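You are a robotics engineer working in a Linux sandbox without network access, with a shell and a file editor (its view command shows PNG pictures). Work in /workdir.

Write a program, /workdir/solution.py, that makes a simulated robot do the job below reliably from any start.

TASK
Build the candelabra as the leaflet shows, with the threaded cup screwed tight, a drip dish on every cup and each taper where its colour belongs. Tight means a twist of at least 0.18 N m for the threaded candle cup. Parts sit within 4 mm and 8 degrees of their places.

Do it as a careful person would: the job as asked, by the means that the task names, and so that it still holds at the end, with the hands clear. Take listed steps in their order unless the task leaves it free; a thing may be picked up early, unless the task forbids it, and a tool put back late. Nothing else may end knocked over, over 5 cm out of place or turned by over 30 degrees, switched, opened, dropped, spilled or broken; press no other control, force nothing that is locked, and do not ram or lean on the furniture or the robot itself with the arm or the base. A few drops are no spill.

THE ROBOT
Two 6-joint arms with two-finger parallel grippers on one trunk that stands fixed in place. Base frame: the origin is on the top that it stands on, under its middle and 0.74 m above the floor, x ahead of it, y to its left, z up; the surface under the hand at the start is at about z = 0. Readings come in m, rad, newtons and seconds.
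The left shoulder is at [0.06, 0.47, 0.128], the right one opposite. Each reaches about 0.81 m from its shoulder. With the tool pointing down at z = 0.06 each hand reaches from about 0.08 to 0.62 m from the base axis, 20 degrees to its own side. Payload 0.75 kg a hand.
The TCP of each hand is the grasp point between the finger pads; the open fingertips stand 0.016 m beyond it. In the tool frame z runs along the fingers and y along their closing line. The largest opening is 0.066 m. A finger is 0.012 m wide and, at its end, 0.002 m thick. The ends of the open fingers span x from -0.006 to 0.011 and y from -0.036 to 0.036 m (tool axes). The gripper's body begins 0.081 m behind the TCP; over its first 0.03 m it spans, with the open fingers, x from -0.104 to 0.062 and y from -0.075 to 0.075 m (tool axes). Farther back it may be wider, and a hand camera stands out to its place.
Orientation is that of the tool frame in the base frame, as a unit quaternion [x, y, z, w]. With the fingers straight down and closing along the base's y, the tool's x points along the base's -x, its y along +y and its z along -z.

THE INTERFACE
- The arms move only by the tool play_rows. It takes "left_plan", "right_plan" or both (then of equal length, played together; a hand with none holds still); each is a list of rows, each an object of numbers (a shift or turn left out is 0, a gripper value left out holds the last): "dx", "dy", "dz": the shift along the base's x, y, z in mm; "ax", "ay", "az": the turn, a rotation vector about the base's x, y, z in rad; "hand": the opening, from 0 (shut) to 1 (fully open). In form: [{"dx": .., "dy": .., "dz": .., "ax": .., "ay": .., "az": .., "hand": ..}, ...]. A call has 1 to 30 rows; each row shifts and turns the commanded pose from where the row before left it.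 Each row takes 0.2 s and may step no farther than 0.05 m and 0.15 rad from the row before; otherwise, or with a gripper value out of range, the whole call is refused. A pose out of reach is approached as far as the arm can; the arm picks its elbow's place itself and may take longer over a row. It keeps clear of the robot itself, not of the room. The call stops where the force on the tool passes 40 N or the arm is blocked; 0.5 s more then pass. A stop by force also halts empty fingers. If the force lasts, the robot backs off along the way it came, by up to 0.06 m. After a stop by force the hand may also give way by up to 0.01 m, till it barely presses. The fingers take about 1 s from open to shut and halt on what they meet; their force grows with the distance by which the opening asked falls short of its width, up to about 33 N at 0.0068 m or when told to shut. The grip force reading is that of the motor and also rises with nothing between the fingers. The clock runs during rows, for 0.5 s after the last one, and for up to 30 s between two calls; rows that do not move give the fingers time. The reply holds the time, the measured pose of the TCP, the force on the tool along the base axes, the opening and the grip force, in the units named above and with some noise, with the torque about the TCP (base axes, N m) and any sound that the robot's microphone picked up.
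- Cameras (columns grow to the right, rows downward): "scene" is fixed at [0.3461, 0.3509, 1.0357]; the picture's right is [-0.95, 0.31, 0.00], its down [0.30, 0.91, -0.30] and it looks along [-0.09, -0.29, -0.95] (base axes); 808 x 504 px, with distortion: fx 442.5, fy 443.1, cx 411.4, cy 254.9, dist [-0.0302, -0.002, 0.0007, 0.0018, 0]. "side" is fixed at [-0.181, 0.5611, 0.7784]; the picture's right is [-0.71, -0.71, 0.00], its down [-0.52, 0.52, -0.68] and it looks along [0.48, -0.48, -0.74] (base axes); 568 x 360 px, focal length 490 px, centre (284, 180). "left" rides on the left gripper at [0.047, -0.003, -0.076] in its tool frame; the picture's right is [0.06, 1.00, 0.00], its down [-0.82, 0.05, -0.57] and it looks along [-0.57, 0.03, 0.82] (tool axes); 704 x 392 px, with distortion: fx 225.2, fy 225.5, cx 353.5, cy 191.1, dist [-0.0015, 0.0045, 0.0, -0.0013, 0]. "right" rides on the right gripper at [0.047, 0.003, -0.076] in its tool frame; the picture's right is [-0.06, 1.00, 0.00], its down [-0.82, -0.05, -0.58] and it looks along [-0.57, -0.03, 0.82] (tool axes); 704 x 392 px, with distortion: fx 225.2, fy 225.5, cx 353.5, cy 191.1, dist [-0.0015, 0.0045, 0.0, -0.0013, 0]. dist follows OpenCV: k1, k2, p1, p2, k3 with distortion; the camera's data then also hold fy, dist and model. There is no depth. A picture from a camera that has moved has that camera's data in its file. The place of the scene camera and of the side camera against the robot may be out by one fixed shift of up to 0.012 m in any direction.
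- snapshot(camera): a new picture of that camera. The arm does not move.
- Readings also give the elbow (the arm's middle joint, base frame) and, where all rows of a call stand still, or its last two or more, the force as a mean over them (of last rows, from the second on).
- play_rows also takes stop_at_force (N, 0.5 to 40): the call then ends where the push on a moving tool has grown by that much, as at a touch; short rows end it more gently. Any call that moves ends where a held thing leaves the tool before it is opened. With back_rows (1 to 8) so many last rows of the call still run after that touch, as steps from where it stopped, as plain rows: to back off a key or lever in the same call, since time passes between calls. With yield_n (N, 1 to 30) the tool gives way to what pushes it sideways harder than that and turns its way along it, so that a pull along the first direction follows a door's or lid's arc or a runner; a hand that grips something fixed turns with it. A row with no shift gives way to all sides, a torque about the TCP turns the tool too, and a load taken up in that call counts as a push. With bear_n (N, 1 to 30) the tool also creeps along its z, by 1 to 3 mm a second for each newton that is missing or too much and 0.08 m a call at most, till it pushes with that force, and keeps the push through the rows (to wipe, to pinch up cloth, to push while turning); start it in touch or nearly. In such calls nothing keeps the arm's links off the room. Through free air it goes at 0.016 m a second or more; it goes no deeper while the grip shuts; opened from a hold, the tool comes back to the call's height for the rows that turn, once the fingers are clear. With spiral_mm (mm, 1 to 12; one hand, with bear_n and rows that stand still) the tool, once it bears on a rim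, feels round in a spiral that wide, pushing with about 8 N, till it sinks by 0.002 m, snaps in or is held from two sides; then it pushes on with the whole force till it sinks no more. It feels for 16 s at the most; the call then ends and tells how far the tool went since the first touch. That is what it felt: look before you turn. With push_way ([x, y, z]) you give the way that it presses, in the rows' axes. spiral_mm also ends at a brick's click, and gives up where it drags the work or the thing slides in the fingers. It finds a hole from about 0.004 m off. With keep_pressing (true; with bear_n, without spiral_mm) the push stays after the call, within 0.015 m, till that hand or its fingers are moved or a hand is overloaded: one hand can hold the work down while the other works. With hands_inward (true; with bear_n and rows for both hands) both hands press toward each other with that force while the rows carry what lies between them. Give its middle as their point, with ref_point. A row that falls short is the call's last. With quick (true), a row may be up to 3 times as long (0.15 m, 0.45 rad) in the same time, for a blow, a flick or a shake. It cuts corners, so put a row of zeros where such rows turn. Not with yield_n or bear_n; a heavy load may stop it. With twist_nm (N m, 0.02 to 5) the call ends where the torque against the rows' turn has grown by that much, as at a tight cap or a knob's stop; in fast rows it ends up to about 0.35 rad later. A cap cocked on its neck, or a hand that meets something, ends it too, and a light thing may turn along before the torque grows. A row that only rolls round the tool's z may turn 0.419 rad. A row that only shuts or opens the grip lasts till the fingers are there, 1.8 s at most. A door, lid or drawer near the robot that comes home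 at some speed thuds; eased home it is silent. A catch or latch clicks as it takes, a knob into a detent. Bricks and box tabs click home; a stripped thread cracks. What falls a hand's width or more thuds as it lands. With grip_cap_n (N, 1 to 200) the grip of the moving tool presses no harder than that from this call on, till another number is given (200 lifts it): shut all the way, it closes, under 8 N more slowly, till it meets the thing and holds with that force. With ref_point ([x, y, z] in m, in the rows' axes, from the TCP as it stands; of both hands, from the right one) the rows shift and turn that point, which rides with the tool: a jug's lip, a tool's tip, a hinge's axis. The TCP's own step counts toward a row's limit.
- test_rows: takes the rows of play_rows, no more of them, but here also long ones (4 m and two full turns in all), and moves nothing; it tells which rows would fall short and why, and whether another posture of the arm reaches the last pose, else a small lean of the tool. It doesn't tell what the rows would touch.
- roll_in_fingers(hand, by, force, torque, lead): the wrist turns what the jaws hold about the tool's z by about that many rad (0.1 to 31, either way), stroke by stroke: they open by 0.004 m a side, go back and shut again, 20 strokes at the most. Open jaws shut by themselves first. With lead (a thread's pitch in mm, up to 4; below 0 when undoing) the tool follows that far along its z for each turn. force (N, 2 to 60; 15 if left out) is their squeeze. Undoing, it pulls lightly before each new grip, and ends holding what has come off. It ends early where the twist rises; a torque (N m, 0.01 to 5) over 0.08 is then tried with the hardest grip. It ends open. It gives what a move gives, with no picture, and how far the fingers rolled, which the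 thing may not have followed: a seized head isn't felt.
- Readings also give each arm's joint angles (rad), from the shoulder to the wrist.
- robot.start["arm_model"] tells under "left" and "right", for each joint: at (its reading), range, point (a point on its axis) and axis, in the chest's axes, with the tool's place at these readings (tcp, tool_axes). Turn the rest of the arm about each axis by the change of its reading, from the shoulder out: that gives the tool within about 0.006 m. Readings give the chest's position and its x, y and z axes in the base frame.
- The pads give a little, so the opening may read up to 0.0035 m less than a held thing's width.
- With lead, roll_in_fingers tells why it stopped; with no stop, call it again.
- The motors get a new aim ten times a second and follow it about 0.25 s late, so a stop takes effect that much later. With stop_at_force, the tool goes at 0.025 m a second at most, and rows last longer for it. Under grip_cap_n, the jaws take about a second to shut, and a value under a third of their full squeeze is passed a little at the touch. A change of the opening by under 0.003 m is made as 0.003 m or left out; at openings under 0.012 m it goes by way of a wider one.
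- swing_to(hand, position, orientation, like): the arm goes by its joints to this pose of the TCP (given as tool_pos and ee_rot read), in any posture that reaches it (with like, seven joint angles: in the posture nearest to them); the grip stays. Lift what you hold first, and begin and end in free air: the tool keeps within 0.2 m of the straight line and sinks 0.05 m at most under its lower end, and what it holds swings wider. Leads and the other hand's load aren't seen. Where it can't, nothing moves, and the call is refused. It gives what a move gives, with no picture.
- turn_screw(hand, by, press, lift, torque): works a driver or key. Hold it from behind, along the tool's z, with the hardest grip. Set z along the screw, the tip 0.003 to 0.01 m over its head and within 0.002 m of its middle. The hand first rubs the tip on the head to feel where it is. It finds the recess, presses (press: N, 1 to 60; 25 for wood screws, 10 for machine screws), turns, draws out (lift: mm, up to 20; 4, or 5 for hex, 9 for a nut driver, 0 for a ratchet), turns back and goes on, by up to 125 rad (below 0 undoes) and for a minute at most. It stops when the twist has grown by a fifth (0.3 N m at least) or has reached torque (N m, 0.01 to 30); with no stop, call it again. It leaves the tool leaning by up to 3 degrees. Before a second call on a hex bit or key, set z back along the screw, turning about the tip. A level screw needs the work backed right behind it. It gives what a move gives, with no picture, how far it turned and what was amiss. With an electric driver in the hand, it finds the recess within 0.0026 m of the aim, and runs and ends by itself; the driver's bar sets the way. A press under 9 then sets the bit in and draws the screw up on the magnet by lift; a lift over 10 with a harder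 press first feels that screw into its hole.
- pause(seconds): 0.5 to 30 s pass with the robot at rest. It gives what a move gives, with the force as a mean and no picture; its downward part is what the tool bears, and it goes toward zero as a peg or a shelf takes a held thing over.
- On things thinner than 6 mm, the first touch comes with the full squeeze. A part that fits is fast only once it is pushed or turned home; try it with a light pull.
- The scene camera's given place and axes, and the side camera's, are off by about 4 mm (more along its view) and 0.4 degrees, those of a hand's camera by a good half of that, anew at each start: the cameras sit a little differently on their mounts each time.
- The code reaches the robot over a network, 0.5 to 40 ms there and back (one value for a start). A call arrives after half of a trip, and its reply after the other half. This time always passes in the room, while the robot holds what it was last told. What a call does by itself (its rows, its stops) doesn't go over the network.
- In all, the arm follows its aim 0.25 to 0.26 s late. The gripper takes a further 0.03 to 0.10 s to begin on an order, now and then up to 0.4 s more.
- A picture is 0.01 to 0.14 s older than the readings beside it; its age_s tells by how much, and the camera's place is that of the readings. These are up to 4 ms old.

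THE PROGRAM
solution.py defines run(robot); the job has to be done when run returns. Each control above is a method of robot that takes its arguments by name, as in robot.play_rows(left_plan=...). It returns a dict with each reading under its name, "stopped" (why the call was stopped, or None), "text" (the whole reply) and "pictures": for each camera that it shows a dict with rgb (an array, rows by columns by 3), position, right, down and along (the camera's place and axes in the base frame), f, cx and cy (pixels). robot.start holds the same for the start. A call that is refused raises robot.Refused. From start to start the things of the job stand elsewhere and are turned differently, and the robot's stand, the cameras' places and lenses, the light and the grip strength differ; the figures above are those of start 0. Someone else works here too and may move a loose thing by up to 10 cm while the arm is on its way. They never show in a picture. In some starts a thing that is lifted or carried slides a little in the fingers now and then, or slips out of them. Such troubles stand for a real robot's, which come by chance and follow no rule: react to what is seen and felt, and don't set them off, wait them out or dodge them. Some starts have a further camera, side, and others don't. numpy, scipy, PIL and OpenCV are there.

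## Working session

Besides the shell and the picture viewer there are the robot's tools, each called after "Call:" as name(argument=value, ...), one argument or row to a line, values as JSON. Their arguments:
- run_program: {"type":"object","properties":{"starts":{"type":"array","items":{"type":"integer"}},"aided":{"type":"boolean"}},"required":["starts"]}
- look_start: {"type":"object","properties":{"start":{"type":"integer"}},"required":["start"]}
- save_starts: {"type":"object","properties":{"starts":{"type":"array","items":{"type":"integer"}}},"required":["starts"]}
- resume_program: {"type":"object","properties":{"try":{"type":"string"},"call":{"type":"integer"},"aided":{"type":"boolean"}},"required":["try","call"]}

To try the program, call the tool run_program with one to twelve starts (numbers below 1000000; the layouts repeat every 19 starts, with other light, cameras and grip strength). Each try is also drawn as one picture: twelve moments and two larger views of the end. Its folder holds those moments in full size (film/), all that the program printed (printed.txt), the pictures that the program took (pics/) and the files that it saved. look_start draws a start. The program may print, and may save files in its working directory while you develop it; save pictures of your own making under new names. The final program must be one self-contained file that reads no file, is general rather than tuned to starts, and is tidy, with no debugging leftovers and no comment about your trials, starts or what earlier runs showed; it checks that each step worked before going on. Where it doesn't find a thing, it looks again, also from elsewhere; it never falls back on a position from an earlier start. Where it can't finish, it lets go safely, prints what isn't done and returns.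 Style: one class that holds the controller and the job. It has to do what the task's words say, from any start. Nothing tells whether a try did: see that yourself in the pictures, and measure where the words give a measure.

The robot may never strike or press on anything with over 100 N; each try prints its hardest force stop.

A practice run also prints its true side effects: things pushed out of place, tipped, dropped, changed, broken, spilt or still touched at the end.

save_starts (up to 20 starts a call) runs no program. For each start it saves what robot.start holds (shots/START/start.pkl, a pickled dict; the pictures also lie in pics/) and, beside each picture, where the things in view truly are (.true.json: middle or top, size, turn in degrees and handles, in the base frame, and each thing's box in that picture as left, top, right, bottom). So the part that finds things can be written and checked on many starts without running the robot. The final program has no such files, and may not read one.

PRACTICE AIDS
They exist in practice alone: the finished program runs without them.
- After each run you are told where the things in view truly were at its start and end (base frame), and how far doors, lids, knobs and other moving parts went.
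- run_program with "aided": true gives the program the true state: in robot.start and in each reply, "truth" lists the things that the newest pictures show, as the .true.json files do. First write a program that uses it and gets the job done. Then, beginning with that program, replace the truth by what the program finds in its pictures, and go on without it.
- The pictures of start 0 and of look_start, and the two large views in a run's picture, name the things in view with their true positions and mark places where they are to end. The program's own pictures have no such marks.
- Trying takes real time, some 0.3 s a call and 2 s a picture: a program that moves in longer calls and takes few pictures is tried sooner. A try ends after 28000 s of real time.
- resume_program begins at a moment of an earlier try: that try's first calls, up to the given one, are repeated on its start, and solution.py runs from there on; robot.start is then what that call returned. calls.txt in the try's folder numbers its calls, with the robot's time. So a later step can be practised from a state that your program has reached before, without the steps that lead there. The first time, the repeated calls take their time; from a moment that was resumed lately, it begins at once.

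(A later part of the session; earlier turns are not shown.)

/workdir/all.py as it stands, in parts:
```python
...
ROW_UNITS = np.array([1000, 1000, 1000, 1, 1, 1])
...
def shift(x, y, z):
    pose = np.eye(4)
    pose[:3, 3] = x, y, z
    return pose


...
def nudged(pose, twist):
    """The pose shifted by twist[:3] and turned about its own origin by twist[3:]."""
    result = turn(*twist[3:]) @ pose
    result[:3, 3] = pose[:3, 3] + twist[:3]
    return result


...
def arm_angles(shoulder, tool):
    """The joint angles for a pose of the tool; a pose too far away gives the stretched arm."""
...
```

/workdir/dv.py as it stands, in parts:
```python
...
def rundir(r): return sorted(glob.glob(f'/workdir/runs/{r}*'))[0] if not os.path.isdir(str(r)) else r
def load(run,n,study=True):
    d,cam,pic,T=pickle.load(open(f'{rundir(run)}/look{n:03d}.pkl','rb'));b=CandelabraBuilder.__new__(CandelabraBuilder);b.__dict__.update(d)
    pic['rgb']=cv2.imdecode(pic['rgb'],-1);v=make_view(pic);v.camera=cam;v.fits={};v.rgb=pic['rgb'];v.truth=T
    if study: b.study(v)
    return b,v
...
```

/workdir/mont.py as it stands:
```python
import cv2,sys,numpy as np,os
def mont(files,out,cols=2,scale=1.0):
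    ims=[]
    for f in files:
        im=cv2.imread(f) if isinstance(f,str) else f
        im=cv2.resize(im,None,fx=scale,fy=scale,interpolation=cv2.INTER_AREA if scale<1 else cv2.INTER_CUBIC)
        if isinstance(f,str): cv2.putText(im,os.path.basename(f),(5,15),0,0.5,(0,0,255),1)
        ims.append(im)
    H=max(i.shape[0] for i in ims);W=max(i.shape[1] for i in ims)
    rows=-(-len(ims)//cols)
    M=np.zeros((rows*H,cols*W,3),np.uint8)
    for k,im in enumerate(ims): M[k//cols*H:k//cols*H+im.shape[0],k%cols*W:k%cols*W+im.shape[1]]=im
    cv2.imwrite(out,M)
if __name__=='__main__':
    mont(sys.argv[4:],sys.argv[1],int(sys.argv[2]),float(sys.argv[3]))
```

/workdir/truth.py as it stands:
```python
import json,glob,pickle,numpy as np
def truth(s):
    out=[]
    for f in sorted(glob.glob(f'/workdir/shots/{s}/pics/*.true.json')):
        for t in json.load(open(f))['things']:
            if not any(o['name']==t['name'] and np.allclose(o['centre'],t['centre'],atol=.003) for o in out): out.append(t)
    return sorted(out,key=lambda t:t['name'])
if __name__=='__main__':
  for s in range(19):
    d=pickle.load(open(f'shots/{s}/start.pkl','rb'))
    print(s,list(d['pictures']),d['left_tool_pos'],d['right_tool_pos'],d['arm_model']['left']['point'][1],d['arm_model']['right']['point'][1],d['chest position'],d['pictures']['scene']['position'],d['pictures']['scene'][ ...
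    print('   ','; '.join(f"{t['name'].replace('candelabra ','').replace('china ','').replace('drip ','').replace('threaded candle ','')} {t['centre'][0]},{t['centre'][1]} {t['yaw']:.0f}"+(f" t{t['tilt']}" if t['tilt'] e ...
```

```bash
cd /workdir && cat > a20.py <<'EOF'
from dv import *
import sys
np.set_printoptions(precision=1,suppress=True,linewidth=170)
def P(r,h):
    p=shift(*r[h+'_tool_pos']);p[:3,:3]=Rotation.from_quat(r[h+'_ee_rot']).as_matrix();return p
def trace(run,lo,hi,hands=('left','right')):
    C=pickle.load(open(rundir(run)+'/calls.pkl','rb'));s=int(rundir(run).split('start')[1])
    st=pickle.load(open(f'shots/{s%19}/start.pkl','rb'))
    cmd={h:P(st,h) for h in('left','right')};sh={h:np.add(st["chest position"], st["arm_model"][h]["point"][1]) for h in cmd}
    prev={h:arm_angles(sh[h],cmd[h]) for h in cmd};pa=dict(prev)
    for i,(n,kw,r) in enumerate(C):
        if n!='play_rows': continue
        for h in cmd:
            if h+'_plan' in kw:
                for row in kw[h+'_plan']: cmd[h]=nudged(cmd[h],np.array([row.get(k,0) for k in("dx", "dy", "dz", "ax", "ay", "az")])/ROW_UNITS)
                a=arm_angles(sh[h],cmd[h]);q=arm_angles(sh[h],P(r,h))
                if lo<=i+1<=hi and h in hands: print(i+1,h[0],len(kw[h+'_plan']),'daim',(a-pa[h])*1e3,'dq',(q-prev[h])*1e3,'aim-q',(a-q)*1e3,r['stopped'] or '')
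                prev[h]=q;pa[h]=a
if __name__=='__main__': trace(sys.argv[1],int(sys.argv[2]),int(sys.argv[3]))
EOF
python a20.py 011_start3 1 97 | sed 's/  */ /g' | cut -c1-170
```

```text
1 r 30 daim [-1432.2 -786.6 826.5 1. -67.8 -956.7] dq [-1447.6 -768.4 800.5 18.6 -52.8 -971.1] aim-q [ 15.3 -18.2 26. -17.7 -15. 14.4] 
2 r 3 daim [-148. -79.8 85.2 0.1 -6.8 -98.7] dq [-154.1 -75.1 81.3 0.8 -3.9 -102.1] aim-q [ 21.4 -22.9 29.9 -18.4 -17.9 17.8] 
3 l 12 daim [-330.5 -40.9 73.6 -33.6 -507.6 784.7] dq [-318.8 -9.8 64.2 -51. -493. 792.3] aim-q [-11.7 -31.1 9.4 17.4 -14.7 -7.6] 
4 l 2 daim [ -9.7 -16.1 6.4 24.4 -12.7 -20.6] dq [ -8. -14.3 5.3 12.3 -14.2 -4.6] aim-q [-13.3 -32.8 10.4 29.5 -13.1 -23.6] 
5 l 2 daim [ -1.6 -1.7 1. 10.1 6.1 -10. ] dq [ -3.3 -3.8 4.4 16. -1.3 -14.3] aim-q [-11.5 -30.7 7. 23.6 -5.7 -19.4] 
6 l 2 daim [ 0. 0. -0. 4.5 -1.9 0. ] dq [-3.2 -3.2 2.3 5.4 -6.4 -3.3] aim-q [ -8.3 -27.5 4.7 22.7 -1.2 -16.1] 
7 l 2 daim [ 0. 0. 0. -9.2 4.4 -0. ] dq [ 0.9 -0.7 0.7 -9.8 7.1 4.8] aim-q [ -9.2 -26.8 4. 23.3 -3.8 -20.9] 
8 l 2 daim [ 0. 0. -0. 4.3 -6.2 0. ] dq [-0.4 -0.8 0.2 3.7 -4.9 -2.9] aim-q [ -8.9 -26. 3.8 23.9 -5.1 -18. ] 
9 l 2 daim [ 0. -0. 0. -1.7 3.5 -0. ] dq [-1.1 -0.9 2.1 -1.4 -2.2 -0.7] aim-q [ -7.8 -25.1 1.7 23.6 0.6 -17.3] 
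10 l 2 daim [-0. -0. 0. -0. -3.2 -0. ] dq [ 1.7 0.4 -5.8 -2.8 8.9 2.2] aim-q [ -9.5 -25.5 7.5 26.4 -11.6 -19.5] 
11 l 2 daim [ 0. 0. -0. 5. 4.5 -0. ] dq [ 0.6 -0.7 0.7 8.1 -2.2 0.6] aim-q [-10.1 -24.9 6.8 23.3 -4.9 -20. ] 
12 l 2 daim [ 0. 0. 0. -7.1 0.3 0. ] dq [-1. -0.4 0.2 -8.7 -0.3 -0.8] aim-q [ -9.1 -24.4 6.6 24.9 -4.4 -19.2] 
13 l 2 daim [ 0. 0. 0. 4.5 -1.3 -0. ] dq [ 0.1 -0.6 0.1 6.1 -2.9 1.5] aim-q [ -9.2 -23.8 6.5 23.2 -2.8 -20.8] 
14 l 2 daim [ 0. 0. 0. 2.8 -3.2 0. ] dq [-0.2 -0.2 -0.2 -0.9 2.1 0. ] aim-q [ -9. -23.6 6.7 26.9 -8.1 -20.8] 
15 l 3 daim [0. 0. 0. 0.7 6.8 0. ] dq [-1. -1. 1.3 0.6 4.5 -2.3] aim-q [ -8. -22.6 5.5 27. -5.7 -18.5] 
16 l 3 daim [-0. -0. 0. -1.4 -0.4 -0. ] dq [-1. -0.5 0.2 -0.5 -7.1 0.3] aim-q [ -7. -22.1 5.3 26.2 1. -18.8] 
17 l 3 daim [ 0. 0. -0. 2.4 -6.9 0. ] dq [-0.7 0.2 -0.3 1.2 -6.3 0.1] aim-q [ -6.3 -22.3 5.6 27.4 0.4 -18.9] 
18 l 3 daim [ 0. 0. 0. -9.4 5.2 -0. ] dq [ 0.7 -1. 1.3 -8.6 6.5 -0.3] aim-q [ -7. -21.3 4.3 26.5 -0.8 -18.7] 
19 l 3 daim [0. 0. 0. 2.2 1. 0. ] dq [ 0.4 1. -2.2 5.5 6.2 -4.9] aim-q [ -7.3 -22.3 6.5 23.2 -6.1 -13.8] 
20 l 3 daim [ 0. -0. 0. -0.8 -3.9 -0. ] dq [-0.4 -0.5 1.4 -1.9 -6.5 1.2] aim-q [ -7. -21.8 5.1 24.3 -3.5 -15. ] 
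21 l 3 daim [ 0. 0. 0. -1.6 -1.1 0. ] dq [-1.1 -0.3 0.1 3. -3.5 -3.5] aim-q [ -5.9 -21.5 5.1 19.7 -1.1 -11.5] 
22 l 3 daim [0. 0. 0. 7.2 3.9 0. ] dq [ 0.9 -1.5 2.4 0.1 6.8 1.5] aim-q [ -6.8 -20. 2.6 26.8 -4. -13. ] 
23 l 3 daim [ 0. 0. 0. -3.8 -1.1 0. ] dq [-0.7 -0.1 -5.5 -1.5 4.7 -0.5] aim-q [ -6.1 -19.8 8.2 24.4 -9.8 -12.5] 
24 l 4 daim [ 0. -0. 0. -2.7 -2.9 -0. ] dq [ 1. -0.9 3.3 -4.6 -13.7 4.4] aim-q [ -7. -18.9 4.9 26.3 1. -16.9] 
25 l 4 daim [0. 0. 0. 3.5 4.1 0. ] dq [-0.1 -0.5 0. 4.6 14.7 -1.7] aim-q [ -6.9 -18.4 4.9 25.2 -9.6 -15.1] 
26 l 4 daim [ 0. -0. 0. -0.6 -2.2 -0. ] dq [ 0.2 0.3 -1.3 -0.8 -11.3 0.9] aim-q [ -7.1 -18.7 6.2 25.4 -0.4 -16. ] 
27 l 4 daim [ 0. 0. -0. -0.5 -1.4 0. ] dq [ 1. 0.8 -1.2 -6.3 1.9 2.4] aim-q [ -8.1 -19.5 7.3 31.3 -3.7 -18.3] 
28 l 4 daim [-0. -0. 0. 4.5 2.8 -0. ] dq [ 1.3 -0.8 2.1 8.5 3.6 1.1] aim-q [ -9.3 -18.8 5.3 27.3 -4.5 -19.5] 
29 l 4 daim [ 0. -0. 0. -2.7 -3.8 0. ] dq [ 0.1 -1. 2.6 0.1 -6. 0.1] aim-q [ -9.4 -17.8 2.7 24.5 -2.4 -19.6] 
30 l 4 daim [ 0. 0. -0. 2.8 3.1 -0. ] dq [-0.6 0.4 -0.7 -4.7 4.5 0.4] aim-q [ -8.8 -18.2 3.4 31.9 -3.8 -20. ] 
31 l 4 daim [ 0. 0. 0. 0.8 -4. -0. ] dq [ 0.4 -1.7 1.9 8. -7. 1.6] aim-q [ -9.3 -16.4 1.5 24.7 -0.8 -21.6] 
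32 l 4 daim [ 0. 0. 0. -0.1 2.7 -0. ] dq [ 0.1 -1.3 1.6 -3.4 -2.5 -0.9] aim-q [ -9.3 -15.2 -0.1 28.1 4.4 -20.7] 
33 l 3 daim [ 1.3 -0. 0.2 -5.3 0.1 4.4] dq [ 0.7 0.5 -3.4 -9.3 2.9 -0.2] aim-q [ -8.7 -15.7 3.5 32. 1.6 -16.1] 
34 l 3 daim [-4.2 0. 2.4 0.5 2.5 -5.6] dq [-7.5 0.8 -2.6 6.9 3.3 -6.2] aim-q [ -5.5 -16.4 8.5 25.7 0.7 -15.5] 
35 l 3 daim [ 1.8 0. -7.4 1.3 3.3 -1. ] dq [ 5.1 -0.3 -7.1 -1.3 1.5 5.3] aim-q [ -8.8 -16.1 8.1 28.3 2.5 -21.7] 
36 l 3 daim [ 3.7 0. 1.9 4.1 -9.5 0.2] dq [ 3.6 -0.7 2. 7.2 -6.4 -2.5] aim-q [ -8.8 -15.4 8. 25.3 -0.6 -19.1] 
37 l 3 daim [ 2.5 -0. 6.4 -3. 7.9 3.3] dq [ 2.2 0. 3.6 -6.1 9.7 2.4] aim-q [ -8.5 -15.4 10.8 28.4 -2.4 -18.3] 
38 l 3 daim [-6.4 0. -8.2 -1.6 -4.3 -1.5] dq [-7.6 0.2 -8.7 -1.9 -7.3 2.3] aim-q [ -7.2 -15.6 11.2 28.7 0.5 -22.1] 
39 l 3 daim [-2.4 0. 5.4 -0.6 4.2 1.3] dq [-4.2 -0.5 6.4 0.3 6.9 -6.4] aim-q [ -5.4 -15.1 10.2 27.8 -2.2 -14.4] 
40 l 3 daim [ 7.3 0. 0.4 -1. -0.1 -3.5] dq [ 6.5 -0.7 8.2 -2.8 -3.8 -2.9] aim-q [ -4.6 -14.4 2.3 29.6 1.6 -15. ] 
41 l 3 daim [-7.9 -0. -0.6 4.9 -2.5 3.6] dq [-8.4 0.9 -2.1 13.7 -4. 1.6] aim-q [ -4. -15.3 3.8 20.8 3.1 -13.1] 
42 l 1 daim [ 0. 15. -0. -0. 0. 0.] dq [ 2.5 0.4 1.9 -1. 4.9 4.4] aim-q [ -6.5 -0.7 1.9 21.8 -1.9 -17.5] 
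43 l 1 daim [-0. 15. 0. 0. -0. -0.] dq [ 0.2 1. 3.6 -1.5 -1.1 -2.2] aim-q [ -6.7 13.3 -1.7 23.3 -0.8 -15.2] 
44 l 1 daim [ 0. -45. -0. -0. 0. 0.] dq [ 1. -3. -3.6 -2. 3.8 4.2] aim-q [ -7.7 -28.8 1.9 25.3 -4.6 -19.4] 
45 l 1 daim [ -0. -15. 0. 0. 0. -0.] dq [ 1.8 -15.1 2.7 -0.2 -1.2 1.1] aim-q [ -9.5 -28.7 -0.7 25.5 -3.4 -20.5] 
46 l 1 daim [ 0. 45. -0. -0. 0. 0.] dq [ 3.2 9.6 -0.6 -2.1 0.4 4.4] aim-q [-12.7 6.7 -0.1 27.6 -3.8 -24.9] 
47 l 1 daim [ 0. 15. 0. -0. -0. -0.] dq [-0.5 14.7 0.4 1.8 -0.1 -1.2] aim-q [-12.2 7. -0.5 25.8 -3.7 -23.7] 
48 l 1 daim [ -0. -60. 0. 0. 0. -0.] dq [ 0.4 -23.9 -1.3 0.2 2.1 1.6] aim-q [-12.6 -29.1 0.8 25.6 -5.8 -25.3] 
49 l 1 daim [ 0. 60. 0. -0. 0. 0.] dq [ 1.4 19.2 -0. -0.8 -1. -0.4] aim-q [-14. 11.7 0.9 26.4 -4.8 -24.9] 
50 l 30 daim [1578.4 -694.1 454. 19.8 664.1 -62.3] dq [1584. -665.7 429.4 26.8 664.8 -65.2] aim-q [-19.6 -16.8 25.6 19.4 -5.5 -22. ] 
51 r 30 daim [ 1269.4 861.9 -1108.1 -224.6 -107.4 330.2] dq [ 1276.5 837.5 -1082.8 -220.6 -115.6 332.5] aim-q [ 14.3 1.5 4.6 -22.4 -9.8 15.5] 
52 r 12 daim [ 525.4 349. -459.8 -92.5 -42.8 135.2] dq [ 531.5 328.1 -413.1 -92.6 -67.9 144.2] aim-q [ 8.2 22.4 -42.1 -22.2 15.3 6.5] 
53 r 3 daim [-25.2 15.3 -66. -2.8 41.2 -27.3] dq [ -20.9 37.3 -109.2 -5.9 59.3 -27.9] aim-q [ 4. 0.3 1.1 -19.1 -2.8 7. ] 
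54 r 2 daim [ 0. -0. 0. 0.7 -3.4 0. ] dq [ 0.8 3.4 -6.1 -9.8 -5.9 0.6] aim-q [ 3.2 -3.1 7.2 -8.6 -0.3 6.4] 
55 r 2 daim [ 0. 0. -0. 1.5 1.2 -0. ] dq [-2.7 26.6 10.1 7.9 -5. -1.5] aim-q [ 5.9 -29.7 -2.9 -15.1 5.9 7.9] 
56 r 2 daim [ 0. 0. 0. -1.8 1.7 -0. ] dq [ 1.5 -20. 13.7 -8. -1.7 3.7] aim-q [ 4.4 -9.8 -16.6 -8.9 9.3 4.2] 
57 r 2 daim [-0. -0. 0. 3.1 4.9 0. ] dq [ 0.1 24.2 -87.1 2.3 48.1 -7.9] aim-q [ 4.3 -34. 70.4 -8.1 -33.9 12.2] 
58 r 2 daim [ 0. 0. -0. -2.5 -6.8 -0. ] dq [ -0.4 -28.4 72.4 3.3 -44.8 2.7] aim-q [ 4.7 -5.5 -2. -13.9 4.2 9.4] 
59 r 2 daim [ 0. -0. 0. 0.5 3.5 0. ] dq [ 0.6 37.8 -72.4 -0.2 43.8 -9.5] aim-q [ 4.2 -43.4 70.4 -13.2 -36.1 18.9] 
60 r 2 daim [ 0. 0. -0. -2.7 -5.9 -0. ] dq [ -0.8 -38.5 59.4 -2.6 -40.7 8.7] aim-q [ 5. -4.9 11.1 -13.3 -1.3 10.1] 
61 r 2 daim [-0. -0. 0. 5. 3. -0.] dq [ 0.6 12.1 -9.1 1.1 4.6 1.6] aim-q [ 4.4 -17. 20.1 -9.4 -2.9 8.5] 
62 r 2 daim [ 0. 0. -0. 0.8 4.4 -0. ] dq [ 0.1 2. 8.5 6.1 -0.1 -1.1] aim-q [ 4.3 -19. 11.6 -14.7 1.5 9.6] 
63 r 3 daim [ 0. 0. -0. -0.9 -3.3 -0. ] dq [ -0.3 -10.4 54.9 -3.6 -28.6 8.2] aim-q [ 4.5 -8.6 -43.3 -12. 26.7 1.3] 
64 r 3 daim [ 0. -0. 0. -7.6 0.5 0. ] dq [ -0. 14. -73.9 -9.4 37.8 -11.3] aim-q [ 4.5 -22.6 30.6 -10.2 -10.5 12.6] 
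65 r 3 daim [ 0. 0. -0. 6.9 3.2 -0. ] dq [-0. -7.1 6.1 14.8 -5. 1.6] aim-q [ 4.6 -15.6 24.5 -18.1 -2.3 11.1] 
66 r 3 daim [ 0. -0. 0. -7.8 -7.2 0. ] dq [ -0.2 1.1 22.5 -14.2 -13.3 0. ] aim-q [ 4.8 -16.7 2. -11.7 3.8 11.1] 
67 r 3 daim [ 0. 0. -0. 7.3 -0. -0. ] dq [ 0.8 14. 3.8 10. 0.5 2.8] aim-q [ 4. -30.7 -1.8 -14.4 3.2 8.2] 
68 r 3 daim [ 0. -0. 0. -2.6 3.6 0. ] dq [ -0.1 -14.7 34.2 -3.5 -17.3 4.2] aim-q [ 4.1 -16. -36. -13.4 24.2 4. ] 
69 r 3 daim [ 0. 0. -0. -4.4 -0.4 -0. ] dq [ 0.2 -4. -2.5 -6. -0.3 2.9] aim-q [ 4. -12. -33.5 -11.8 24.1 1.1] 
70 r 3 daim [ 0. -0. 0. 8.9 2.6 0. ] dq [ -0.6 12.9 -73.2 7.5 38.7 -12.5] aim-q [ 4.6 -24.9 39.7 -10.4 -12. 13.6] 
71 r 3 daim [ 0. 0. 0. -8.1 3.3 0. ] dq [ 1.3 -35.2 106.5 -4.3 -43.1 15.5] aim-q [ 3.3 10.3 -66.8 -14.3 34.4 -1.9] 
72 r 4 daim [ 0. 0. -0. -0.9 -9.2 -0. ] dq [ -0.4 6.6 -59.7 -3. 21.8 -9.5] aim-q [ 3.6 3.6 -7.1 -12.2 3.4 7.6] 
73 r 4 daim [0. 0. 0. 2.2 2.1 0. ] dq [-0.5 21.9 -9.5 -0.5 4.6 -4.4] aim-q [ 4.1 -18.3 2.4 -9.5 1. 12. ] 
74 r 4 daim [ 0. -0. 0. 5.6 -1.1 0. ] dq [ 0.4 -1.2 -7.4 5. 2.4 -0.2] aim-q [ 3.7 -17.1 9.8 -8.9 -2.4 12.2] 
75 r 4 daim [ 0. 0. 0. -3.1 3. 0. ] dq [ 0.4 -6.5 2.1 -4.7 -3.7 4.3] aim-q [ 3.3 -10.6 7.7 -7.2 4.3 7.9] 
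76 r 4 daim [0. 0. 0. 3.9 0.4 0. ] dq [ 0.1 28. -14.4 8.3 10.3 -8.9] aim-q [ 3.2 -38.7 22.1 -11.6 -5.6 16.8] 
77 r 4 daim [ 0. 0. 0. -2.9 -0.2 0. ] dq [ 0.4 -28.2 49.9 -0.9 -20.5 17.6] aim-q [ 2.8 -10.5 -27.8 -13.6 14.8 -0.7] 
78 r 4 daim [0. 0. 0. 1.9 4.3 0. ] dq [ -1.2 -16.1 -15.2 -0.7 8.3 -3.2] aim-q [ 4. 5.6 -12.6 -11. 10.7 2.4] 
79 r 4 daim [ 0. 0. 0. -1.8 -5.4 0. ] dq [ 0.6 50.3 -83.1 -5.2 33.3 -17.9] aim-q [ 3.4 -44.6 70.4 -7.6 -28. 20.3] 
80 r 4 daim [ 0. 0. 0. -2. -2.6 -0. ] dq [ -0. -31.6 48.6 1.7 -21.5 12.2] aim-q [ 3.4 -13.1 21.8 -11.3 -9.1 8.1] 
81 r 3 daim [ 1.9 0. -1.4 5.2 6.9 4.8] dq [ -0. 32.3 -48.6 4.6 28.9 -7.2] aim-q [ 5.4 -45.3 69. -10.8 -31.1 20.1] 
82 r 3 daim [-4.9 -0. 0.3 -3.3 -5.6 -8.8] dq [ -7.6 -19.3 27.2 2.1 -18.7 -6.4] aim-q [ 8. -26.1 42.1 -16.2 -18. 17.7] 
83 r 3 daim [ 2.8 -0. -0. 3.7 1.6 2. ] dq [ 5.7 -9.7 37.6 -3.4 -23.9 12.1] aim-q [ 5.1 -16.4 4.5 -9. 7.5 7.6] 
84 r 3 daim [ 3.4 -0. -1.1 -7. 5.4 6.6] dq [ 1. 11.3 -29. -2.8 23.9 1.2] aim-q [ 7.5 -27.7 32.4 -13.3 -11. 13.1] 
85 r 3 daim [-1.7 0. 4.4 -0.7 -6.3 -4.2] dq [ 1.3 17.2 4.8 -2.1 -4.8 -7. ] aim-q [ 4.5 -44.9 32. -11.9 -12.4 15.9] 
86 r 3 daim [-2.5 -0. 2.6 -0.5 2.9 -5. ] dq [ -3. -35.4 83.4 -0.2 -39.9 6.5] aim-q [ 5. -9.5 -48.8 -12.1 30.4 4.3] 
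87 r 3 daim [-3.1 0. 0.2 5.6 2.5 0.1] dq [ -4.9 14.9 -24.5 9.8 11.4 -2.1] aim-q [ 6.9 -24.4 -24.1 -16.4 21.6 6.5] 
88 r 3 daim [ 5.9 0. -5.8 -0.2 -5.6 4.6] dq [ 7.2 -3.4 -6.7 0.3 -1.2 5.1] aim-q [ 5.5 -20.9 -23.1 -16.9 17.2 6. ] 
89 r 3 daim [-4.2 0. 1.2 -5.5 -0.3 -0.9] dq [ 0.7 17.3 -92.7 -12.4 47.5 -15.1] aim-q [ 0.6 -38.2 70.8 -10. -30.6 20.2] 
90 r 1 daim [-0. 15. 0. 0. 0. -0.] dq [ 0.4 -0.1 19.2 1.9 -10.1 7.1] aim-q [ 0.3 -23.1 51.6 -11.9 -20.5 13.1] 
91 r 1 daim [ 0. 15. 0. -0. 0. -0.] dq [ 0.3 0.5 34.7 2.1 -13.5 6.3] aim-q [ -0. -8.7 16.9 -14. -7. 6.8] 
92 r 1 daim [ 0. -45. 0. 0. -0. 0.] dq [ -0.7 20.7 -53.9 -2.8 26.8 -9.6] aim-q [ 0.7 -74.4 70.8 -11.2 -33.8 16.4] 
93 r 1 daim [ 0. -15. -0. -0. 0. -0.] dq [ 1.3 -16.8 0. -2.3 -0.3 0.8] aim-q [ -0.6 -72.5 70.8 -8.9 -33.5 15.6] 
94 r 1 daim [ 0. 45. -0. -0. 0. -0.] dq [ -0.5 -17.7 125.2 2.7 -68. 17.5] aim-q [ -0.1 -9.9 -54.5 -11.7 34.5 -1.9] 
95 r 1 daim [ 0. 15. 0. 0. -0. 0.] dq [ -3.9 -3.4 -25.5 4.2 14.5 -5.4] aim-q [ 3.7 8.5 -29. -15.9 20. 3.5] 
96 r 1 daim [ 0. -60. -0. -0. 0. -0.] dq [ -0.5 12.7 -99.8 -0.5 50.3 -16. ] aim-q [ 4.2 -64.2 70.8 -15.4 -30.3 19.5] 
97 r 1 daim [ 0. 60. 0. 0. -0. 0.] dq [ -0.4 -8.3 105.4 1.4 -56.9 11.4] aim-q [ 4.7 4.1 -34.7 -16.8 26.6 8.1] 
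```

```bash
cd /workdir && python a20.py 010_start3 96 125 | sed 's/  */ /g' | cut -c1-170; grep -n "" runs/010_start3/log.txt | tail -32 | cut -c1-200; python - <<'EOF'
import pickle
C=pickle.load(open('/workdir/runs/010_start3/calls.pkl','rb'))
for i in range(106,113):
    n,kw,r=C[i]
    if n=='play_rows':
        h=[k for k in kw if k.endswith('plan')][0][:-5];print(i+1,h,r[h+'_tool_pos'],r[h+'_ee_rot'],r[h+'_joint angles'],r['text'].split('\n')[-1][:150])
st=pickle.load(open('/workdir/shots/3/start.pkl','rb'));print({k:v for k,v in st['pictures']['left'].items() if k!='rgb'});print(st['left_tool_pos'],st['right_tool_pos'],st['left_ee_rot'],st['right_ee_rot'])
EOF
```

```text
96 l 5 daim [ -14.4 149.5 60.7 -47.7 -162.6 54.8] dq [ -12.8 106.8 64.8 -40.3 -153.8 41.8] aim-q [-18.6 12.5 19.7 1.2 -52.1 -7.7] 
97 l 2 daim [ 6.3 12.5 -12.1 -8.4 -9. 13.4] dq [ 1.6 16.9 -0.6 -6.4 -12.8 16.8] aim-q [-13.9 8. 8.2 -0.8 -48.3 -11.1] 
98 l 2 daim [ 0.7 -35.7 -5.6 -2.1 8.4 -9.8] dq [ 3.4 -7.5 -4.4 -6.1 3.6 -5.8] aim-q [-16.6 -20.2 7. 3.2 -43.5 -15.1] 
100 l 3 daim [ -7.4 90. 27.1 -24.8 -76.8 50.2] dq [ -1.6 50.5 22.6 -23.9 -69.6 50.7] aim-q [-22.4 19.4 11.6 2.3 -50.7 -15.6] 
101 l 2 daim [ -1.9 9.5 -7.7 -0.9 -3.7 -13.6] dq [ -4.4 14. -1.1 -0.9 -3.2 -11.8] aim-q [-19.9 14.9 5. 2.3 -51.1 -17.4] 
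102 l 2 daim [ 6.6 -35.7 -0.6 0.1 -0.6 10.2] dq [ 0.7 -2.5 -2.2 -2.2 -0.6 4.6] aim-q [-14. -18.3 6.7 4.7 -51.1 -11.8] 
103 l 1 daim [0. 0. 0. 0. 0. 0.] dq [ 2.4 -2.5 -1.5 1.4 -4.1 1.4] aim-q [-16.4 -15.8 8.2 3.3 -47. -13.3] 
104 l 7 daim [ 2.4 -153.8 -92.6 71.7 228. -110.1] dq [ 6. -139.7 -87.7 59.3 218.6 -92.9] aim-q [-20. -29.9 3.3 15.6 -37.6 -30.5] 
106 l 30 daim [ -396.1 444. -1110.6 216.9 730.5 -2268.6] dq [ -409.1 405.6 -1094.6 230.7 682.4 -2292.3] aim-q [ -7. 8.5 -12.7 1.8 10.5 -6.9] 
107 l 30 daim [ -350.2 681.9 -1009.7 130.3 562.6 -2407.1] dq [ -318.8 635.9 -926.4 139.3 533.1 -2115.7] aim-q [ -38.4 54.5 -96. -7.3 39.9 -298.3] 
109 l 6 daim [ -14.8 -13.4 78.8 -21.7 -23. 6016.1] dq [ -19.3 -9.1 83. -8.8 -23.2 -271.3] aim-q [ -33.9 50.2 -100.2 -20.2 40.1 5989.1] 
110 l 5 daim [ 8.6 -128. 182. -11.5 -98.6 11.3] dq [ 8. -55. 100.1 -10.8 -54.2 10.2] aim-q [ -33.3 -22.8 -18.4 -20.9 -4.4 5990.3] 
111 l 5 daim [ -7.4 -142.6 282.4 -2. -138. -15.6] dq [ -3.6 -146.4 272. -6.4 -133.4 -10.5] aim-q [ -37.2 -19. -8. -16.6 -8.9 5985.2] 
112 l 6 daim [ -0. -235.5 554.9 -5.8 -288.7 -2.6] dq [ 3.6 -240.5 543.2 -3.3 -278.6 -2.8] aim-q [ -40.7 -14. 3.7 -19. -19.1 5985.3] 
34:   look 76 left: foo+75 lon+56 bea+95 tap+90 tap+62 tap+89 tap+91 tap+92 rac+98 dis+85 pos+83
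35:   look 78 left: foo+91 lon+68 bea+94 tap+98 tap+86 tap+100 rac+75 dis+82 dis+69 dis+75 pos+85
36:81 163s line [-0.6 0.0 17.6 | -0.2 0.0 0.0]
37:   look 81 left: foo+88 lon+74 bea+97 tap+86 tap+81 tap+98 rac+80 dis+81 dis+65 dis+72 pos+81
38:83 165s line [-1.3 -0.4 2.1 | -0.2 -0.1 -0.7]
39:   look 83 left: foo+85 lon+68 bea+96 tap+92 tap+74 tap+100 rac+77 dis+83 dis+57 pos+73
40:85 167s line [2.1 0.7 2.0 | -0.1 -0.1 0.2]
41:   look 85 left: foo+90 lon+55 bea+96 tap+93 tap+73 tap+89 rac+75 dis+82 dis+68 pos+74
42:87 168s line [-0.1 -0.2 -1.2 | -0.0 -0.1 0.2]
43:   look 87 left: foo+87 lon+63 bea+96 tap+92 tap+74 tap+100 rac+77 dis+80 dis+70 pos+86
44:89 170s entered [-1.2 -0.1 -7.6 | 0.0 0.0 -0.0]
45:   look 89 left: foo+90 lon+60 bea+96 tap+93 tap+73 tap+100 rac+80 dis+78 pos+74
46:90 173s down [-0.5 0.9 4.6 | -0.2 -0.2 -0.5]
47:93 176s left [-0.3 0.3 0.1 | -3.1 0.4 0.0]
48:93 176s leg short arm left 1 0.95
49:   look 93 left: foo+88 lon+67 bea+82 tap+95 tap+75 tap+93 rac+77 dis+81 dis+84 dis+76 pos+86
50:   look 95 left: foo+63 lon+64 sho+68 cup+79 bea+82 dis!35 dis!50 pos+71
51:   look 99 left: foo!49 lon+59 sho+63 cup+85 dis+83 dis+69
52:   look 105 left: foo+56 lon+65 sho+64 cup+78 bea+76 dis!42
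53:   look 108 left: lea+56 foo+85 lon!45 sho+61 bea+68 pos+78
54:113 214s Traceback (most recent call last):
55:  File "solution.py", line 1315, in run
56:    b=Dev(TAP);MAIN(b);b.flush()
57:               ~~~~^^^
58:  File "solution.py", line 1320, in MAIN
59:    def MAIN(b): b.build()
60:                 ~~~~~~~^^
61:  File "solution.py", line 1270, in build
62:    raise RuntimeError("put failed")
63:RuntimeError: put failed
64:
65:113 214s real 342 cpu 34
107 left [0.2952, 0.0311, 0.1988] [0.747, -0.654, -0.098, -0.066] [1.1, 0.857, 0.0, 0.323, -0.063, 2.19, 2.772] chest axes: [[1.0, 0.0, 0.0], [0.0, 1.0, 0.0], [0.0, 0.0, 1.0]]
109 left [0.2841, 0.029, 0.183] [0.819, -0.556, -0.111, -0.089] [1.119, 0.855, 0.0, 0.394, -0.054, 2.173, 3.04] chest axes: [[1.0, 0.0, 0.0], [0.0, 1.0, 0.0], [0.0, 0.0, 1.0]]
110 left [0.285, 0.0327, 0.1839] [0.817, -0.56, -0.11, -0.082] [1.11, 0.803, 0.0, 0.487, -0.04, 2.122, 3.033] chest axes: [[1.0, 0.0, 0.0], [0.0, 1.0, 0.0], [0.0, 0.0, 1.0]]
111 left [0.2753, 0.047, 0.1825] [0.817, -0.56, -0.107, -0.079] [1.114, 0.658, 0.0, 0.759, -0.035, 1.988, 3.042] chest axes: [[1.0, 0.0, 0.0], [0.0, 1.0, 0.0], [0.0, 0.0, 1.0]]
112 left [0.2506, 0.1003, 0.1425] [0.815, -0.561, -0.118, -0.084] [1.11, 0.417, 0.0, 1.304, -0.031, 1.709, 3.046] chest axes: [[1.0, 0.0, 0.0], [0.0, 1.0, 0.0], [0.0, 0.0, 1.0]]
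{'position': array([0.3162, 0.2045, 0.3077]), 'right': array([-0.0591,  0.9982,  0.0078]), 'down': array([0.8204, 0.0441, 0.5702]), 'along': array([ 0.5688,  0.0401, -0.8215]), 'f': 225.2, 'cx': 353.5, 'cy': 191.1, 'fy': 225.5, 'dist': array([-0.0015,  0.0045,  0.    , -0.0013,  0.    ]), 'model': 'radial', 'age_s': 0.114}
[0.3635, 0.2073, 0.2311] [0.2752, -0.0927, 0.2763] [0.0, 1.0, 0.004, -0.003] [-0.001, 1.0, -0.006, -0.003]
```

```bash
cd /workdir && cat e4.py | head -40; ls runs/008_start3 | head; cat base.py | head -60
```

```text
def run(robot):
    b=B0(robot);h='left'
    p=np.array([.28,.10,.25]);R=tool(-60,15)
    b.go(h,p,R,fix=0)
    q0=ik(h,p,R);out=[]
    step=np.array([.5,1,.7,.5,.7,.5])*1e-3
    seq=list(range(0,13))+list(range(13,-13,-1))
    band=np.array([0,18,4,0,2,0])*1e-3
    for k,(i,sg) in enumerate([(i,1) for i in range(0,20)]+[(i,-1) for i in range(20,-14,-1)]):
        q=q0+step*i+band*sg
        b.raw(h,*fk(h,q),n=1,still=2 if k%2 else 0)
        out.append((q,b.r))
    for k in range(3):
        b.r=robot.pause(seconds=3);out.append((q,b.r))
    pickle.dump([(q,{k:v for k,v in r.items() if k not in('pictures','truth')}) for q,r in out],open('out.pkl','wb'))
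    print(b.r['text'])
calls.txt
film
film.png
out.pkl
pics
printed.txt
solution.py
import pickle,time
class B0:
    def __init__(s,robot):
        s.robot=robot;s.r=robot.start;s.log=[];s.cmd={h:s.pose(h) for h in ('left','right')};s.truth={}
        s.see(robot.start)
    def see(s,r):
        for t in r.get('truth') or []:
            if isinstance(t,dict): s.truth[t['name']]=t
    def pose(s,h): return np.array(s.r[h+'_tool_pos']),Rot.from_quat(s.r[h+'_ee_rot']).as_matrix()
    def raw(s,h,p,R,n=None,still=0,hand=None,**kw):
        p0,R0=s.cmd[h];d=p-p0;w=lg(R@R0.T)
        n=n or int(min(30-still,max(np.ceil(np.linalg.norm(d)/.03),np.ceil(np.linalg.norm(w)/.12),1)))
        row=dict(zip(['dx','dy','dz','ax','ay','az'],map(float,[*(d*1000/n),*(w/n)])))
        if hand is not None: row['hand']=hand
        t0=s.r['time_s']
        s.r=s.robot.play_rows(**{h+'_plan':[row]*n+[{'dx':0}]*still},**kw)
        s.cmd[h]=(p,R)
        s.log.append(('move',h,p,R,{k:v for k,v in s.r.items() if k not in('pictures','truth')},n,still))
        if s.r['stopped']: print('STOP',s.r['stopped'])
    def go(s,h,p,R,fix=1):
        p=np.array(p,float)
        q=ik(h,p,R)
        if q is None or (q<LO).any() or (q>HI).any(): print('unreachable',h,p,q); return False
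        s.raw(h,p,R)
        for _ in range(fix):
            pm,Rm=s.pose(h);pc,Rc=s.cmd[h]
            s.raw(h,pc+p-pm,R@Rm.T@Rc)
        return True
    def snap(s,c):
        r=s.robot.snapshot(camera=c);s.see(r)
        s.log.append(('snap',c,r['pictures'][c],r.get('truth'),{k:v for k,v in s.r.items() if k not in('pictures','truth')}))
        return r['pictures'][c]
    def save(s): pickle.dump(s.log,open('log.pkl','wb'))
def tool(az,tilt,roll=0):
    return rz(np.radians(az))@ry(-np.radians(tilt))@DOWN@rz(np.radians(roll))
```

```bash
cd /workdir && cat > a21.py <<'EOF'
from dv import *
from a20 import P
np.set_printoptions(precision=1,suppress=True,linewidth=170)
O=pickle.load(open('runs/008_start3/out.pkl','rb'));st=pickle.load(open('shots/3/start.pkl','rb'));h='left';sh=np.add(st["chest position"], st["arm_model"][h]["point"][1])
q0=arm_angles(sh,P(O[0][1],h));a0=O[0][0];j0=np.array(O[0][1]['left_joint angles'])
for a,r in O:
    q=arm_angles(sh,P(r,h));print((a-a0)*1e3,(q-q0)*1e3,np.round((np.array(r['left_joint angles'])-j0)[[0,1,3,4,5,6]]/1.534e-3).astype(int))
EOF
python a21.py | sed 's/  */ /g'
```

```text
[0. 0. 0. 0. 0. 0.] [0. 0. 0. 0. 0. 0.] [0 0 0 0 0 0]
[0.5 1. 0.7 0.5 0.7 0.5] [ 0.1 -0.3 1.1 -0. -0.8 0.2] [0 0 1 0 0 0]
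[1. 2. 1.4 1. 1.4 1. ] [ 0. -0.8 2. -0. -1.2 0.1] [0 0 1 0 0 0]
[1.5 3. 2.1 1.5 2.1 1.5] [ 0.6 -0.4 2.7 -1.1 -0.5 0.7] [ 0 0 2 0 -1 0]
[2. 4. 2.8 2. 2.8 2. ] [ 0.7 -1.3 3.6 0.3 5. 2.4] [ 0 0 2 -1 3 0]
[2.5 5. 3.5 2.5 3.5 2.5] [ 1.2 -1.7 4.1 0.2 4.9 2.9] [-1 0 2 -1 3 -1]
[3. 6. 4.2 3. 4.2 3. ] [ 1.4 -1.5 4.2 0.1 4.6 3.2] [-1 0 2 -1 3 -1]
[3.5 7. 4.9 3.5 4.9 3.5] [0.1 0.9 2.6 3. 7.5 1.6] [-1 0 3 -2 5 -1]
[4. 8. 5.6 4. 5.6 4. ] [3.4 0.3 3.3 2.3 7.4 5. ] [-2 0 2 -2 5 -3]
[4.5 9. 6.3 4.5 6.3 4.5] [3.8 0.2 3.8 2.2 7. 5.3] [-3 0 3 -2 5 -4]
[ 5. 10. 7. 5. 7. 5.] [ 3.9 -0.1 4.9 2.2 6.3 5.5] [-3 1 3 -2 5 -4]
[ 5.5 11. 7.7 5.5 7.7 5.5] [ 3. -0.8 5.9 5.3 9.6 1.6] [-3 1 3 -3 7 -4]
[ 6. 12. 8.4 6. 8.4 6. ] [ 5.3 -0.6 5.9 4.8 9.4 3.9] [-5 1 3 -2 7 -5]
[ 6.5 13. 9.1 6.5 9.1 6.5] [ 6. 0.4 5.1 3.5 11.1 6.4] [-5 1 3 -2 7 -5]
[ 7. 14. 9.8 7. 9.8 7. ] [ 5.5 -0.8 8.4 9.9 10.1 5.5] [-5 1 5 -6 7 -5]
[ 7.5 15. 10.5 7.5 10.5 7.5] [ 5.5 -0.8 9.4 9.9 9.1 5.5] [-5 1 6 -7 7 -5]
[ 8. 16. 11.2 8. 11.2 8. ] [ 5.9 1.6 6.4 8.7 15.8 6. ] [-5 1 6 -7 9 -5]
[ 8.5 17. 11.9 8.5 11.9 8.5] [ 5.8 4. 7.7 9.5 14.9 5.8] [-5 3 6 -7 10 -5]
[ 9. 18. 12.6 9. 12.6 9. ] [ 6. 3.6 8.8 9.5 14.1 6. ] [-5 3 6 -7 10 -5]
[ 9.5 19. 13.3 9.5 13.3 9.5] [ 7.1 5. 9.8 9.1 16.3 7.1] [-5 3 7 -7 10 -5]
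[ 10. -16. 6. 10. 10. 10.] [ 7.6 3.8 10.6 9. 16.6 7.7] [-5 3 7 -7 11 -5]
[ 9.5 -17. 5.3 9.5 9.3 9.5] [ 8.5 3.8 5. 8. 19.5 8.6] [-5 2 5 -7 11 -6]
[ 9. -18. 4.6 9. 8.6 9. ] [ 8.8 1.9 6.5 7.3 17.1 7.2] [-5 2 3 -7 11 -6]
[ 8.5 -19. 3.9 8.5 7.9 8.5] [ 8.3 2.4 4.1 8.2 17.4 8.4] [-5 2 3 -7 11 -6]
[ 8. -20. 3.2 8. 7.2 8. ] [ 8.2 2.7 2.3 8.2 18.8 8.2] [-5 2 2 -7 11 -6]
[ 7.5 -21. 2.5 7.5 6.5 7.5] [ 7.4 2.2 0.9 9.3 19. 7.4] [-5 1 2 -7 11 -6]
[ 7. -22. 1.8 7. 5.8 7. ] [ 7.7 -0.1 2.8 5.2 10.3 6.3] [-5 1 2 -5 7 -6]
[ 6.5 -23. 1.1 6.5 5.1 6.5] [ 8.2 -1.4 3.5 4.3 8.1 6.9] [-5 0 1 -3 7 -6]
[ 6. -24. 0.4 6. 4.4 6. ] [ 8.2 -1.3 2.1 4.3 9.5 6.8] [-5 0 1 -3 7 -6]
[ 5.5 -25. -0.3 5.5 3.7 5.5] [ 7.4 -3.2 1.2 5.1 10.5 8.6] [-5 -1 1 -3 7 -6]
[ 5. -26. -1. 5. 3. 5.] [ 6.3 -5.7 1.8 4.5 9.7 7.6] [-5 -3 1 -3 7 -5]
[ 4.5 -27. -1.7 4.5 2.3 4.5] [ 5. -6.4 -0.3 4. 9.7 6.4] [-3 -3 -1 -3 7 -5]
[ 4. -28. -2.4 4. 1.6 4. ] [ 2.6 -5.1 -2.3 4.6 10.4 3.9] [-2 -3 -1 -3 7 -3]
[ 3.5 -29. -3.1 3.5 0.9 3.5] [ 2. -5.9 -2.7 5.7 9.8 3.2] [-2 -3 -1 -3 7 -3]
[ 3. -30. -3.8 3. 0.2 3. ] [ 2.4 -11.9 -2.6 2.2 4.8 4.8] [-2 -7 -3 -2 3 -3]
[ 2.5 -31. -4.5 2.5 -0.5 2.5] [ 1.9 -13. -2.2 3.3 3.8 4.2] [-2 -7 -3 -2 3 -3]
[ 2. -32. -5.2 2. -1.2 2. ] [ 1.2 -13. -4. 4.4 3.8 3.5] [-2 -7 -3 -2 3 -3]
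[ 1.5 -33. -5.9 1.5 -1.9 1.5] [ 2.6 -12.5 -9.8 2.3 8.2 5. ] [-2 -8 -6 -2 5 -3]
[ 1. -34. -6.6 1. -2.6 1. ] [ 1. -13.9 -10.3 3.9 3.5 2.5] [-2 -9 -6 -2 2 -3]
[ 0.5 -35. -7.3 0.5 -3.3 0.5] [ 0.4 -13.9 -11.7 4.1 4.9 1.9] [-1 -9 -7 -2 2 -3]
[ 0. -36. -8. 0. -4. 0.] [ 0.7 -16.1 -9.4 -1.5 2. 4.3] [-1 -9 -7 1 2 -3]
[ -0.5 -37. -8.7 -0.5 -4.7 -0.5] [ 0.6 -15.7 -11.5 -1.5 3.8 4.1] [-1 -9 -7 1 2 -3]
[ -1. -38. -9.4 -1. -5.4 -1. ] [ 1.1 -18.3 -8.6 -3.1 -2. 3.1] [ -1 -10 -7 1 0 -3]
[ -1.5 -39. -10.1 -1.5 -6.1 -1.5] [ 0.4 -18. -10. -2.9 -0.9 2.3] [ 0 -10 -7 1 0 -3]
[ -2. -40. -10.8 -2. -6.8 -2. ] [ -0.9 -18.6 -13.6 -0.6 -0.2 0.8] [ 0 -10 -9 1 0 -3]
[ -2.5 -41. -11.5 -2.5 -7.5 -2.5] [ -0.8 -17.9 -15.7 -1.8 -1.6 3.7] [ 0 -12 -10 1 -1 -3]
[ -3. -42. -12.2 -3. -8.2 -3. ] [ -3.4 -19.2 -14.5 -1.9 -4.2 1.2] [ 1 -12 -10 1 -1 -1]
[ -3.5 -43. -12.9 -3.5 -8.9 -3.5] [ -3.4 -19.2 -15.6 -1.9 -3.1 1.2] [ 1 -12 -10 1 -3 -1]
[ -4. -44. -13.6 -4. -9.6 -4. ] [ -3.7 -18.5 -17.9 -1.8 -1.6 0.9] [ 3 -12 -10 1 -3 -1]
[ -4.5 -45. -14.3 -4.5 -10.3 -4.5] [ -5. -20.3 -17.7 -2.2 -2.6 -0.4] [ 3 -12 -12 1 -3 0]
[ -5. -46. -15. -5. -11. -5.] [ -5.8 -20.5 -18.6 -3.8 -2.5 -1.1] [ 3 -12 -12 3 -3 0]
[ -5.5 -47. -15.7 -5.5 -11.7 -5.5] [ -3.7 -22.3 -19.8 -10. -5.3 -2.2] [ 3 -14 -12 6 -5 0]
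[ -6. -48. -16.4 -6. -12.4 -6. ] [ -3.7 -23.8 -19.3 -9. -6.1 -2.2] [ 3 -15 -12 6 -5 0]
[ -6.5 -49. -17.1 -6.5 -13.1 -6.5] [ -4.1 -24.5 -20.4 -8.3 -6.1 0. ] [ 3 -16 -12 6 -5 0]
[ -6.5 -49. -17.1 -6.5 -13.1 -6.5] [ -5.2 -27.9 -19.7 -7.8 -7.9 -1. ] [ 3 -17 -14 5 -5 0]
[ -6.5 -49. -17.1 -6.5 -13.1 -6.5] [ -4.4 -29.5 -20.8 -8.8 -7.8 -0.3] [ 3 -18 -14 5 -5 0]
[ -6.5 -49. -17.1 -6.5 -13.1 -6.5] [ -5.1 -30.6 -21.4 -7.6 -7.8 -1.1] [ 3 -20 -15 5 -5 0]
```

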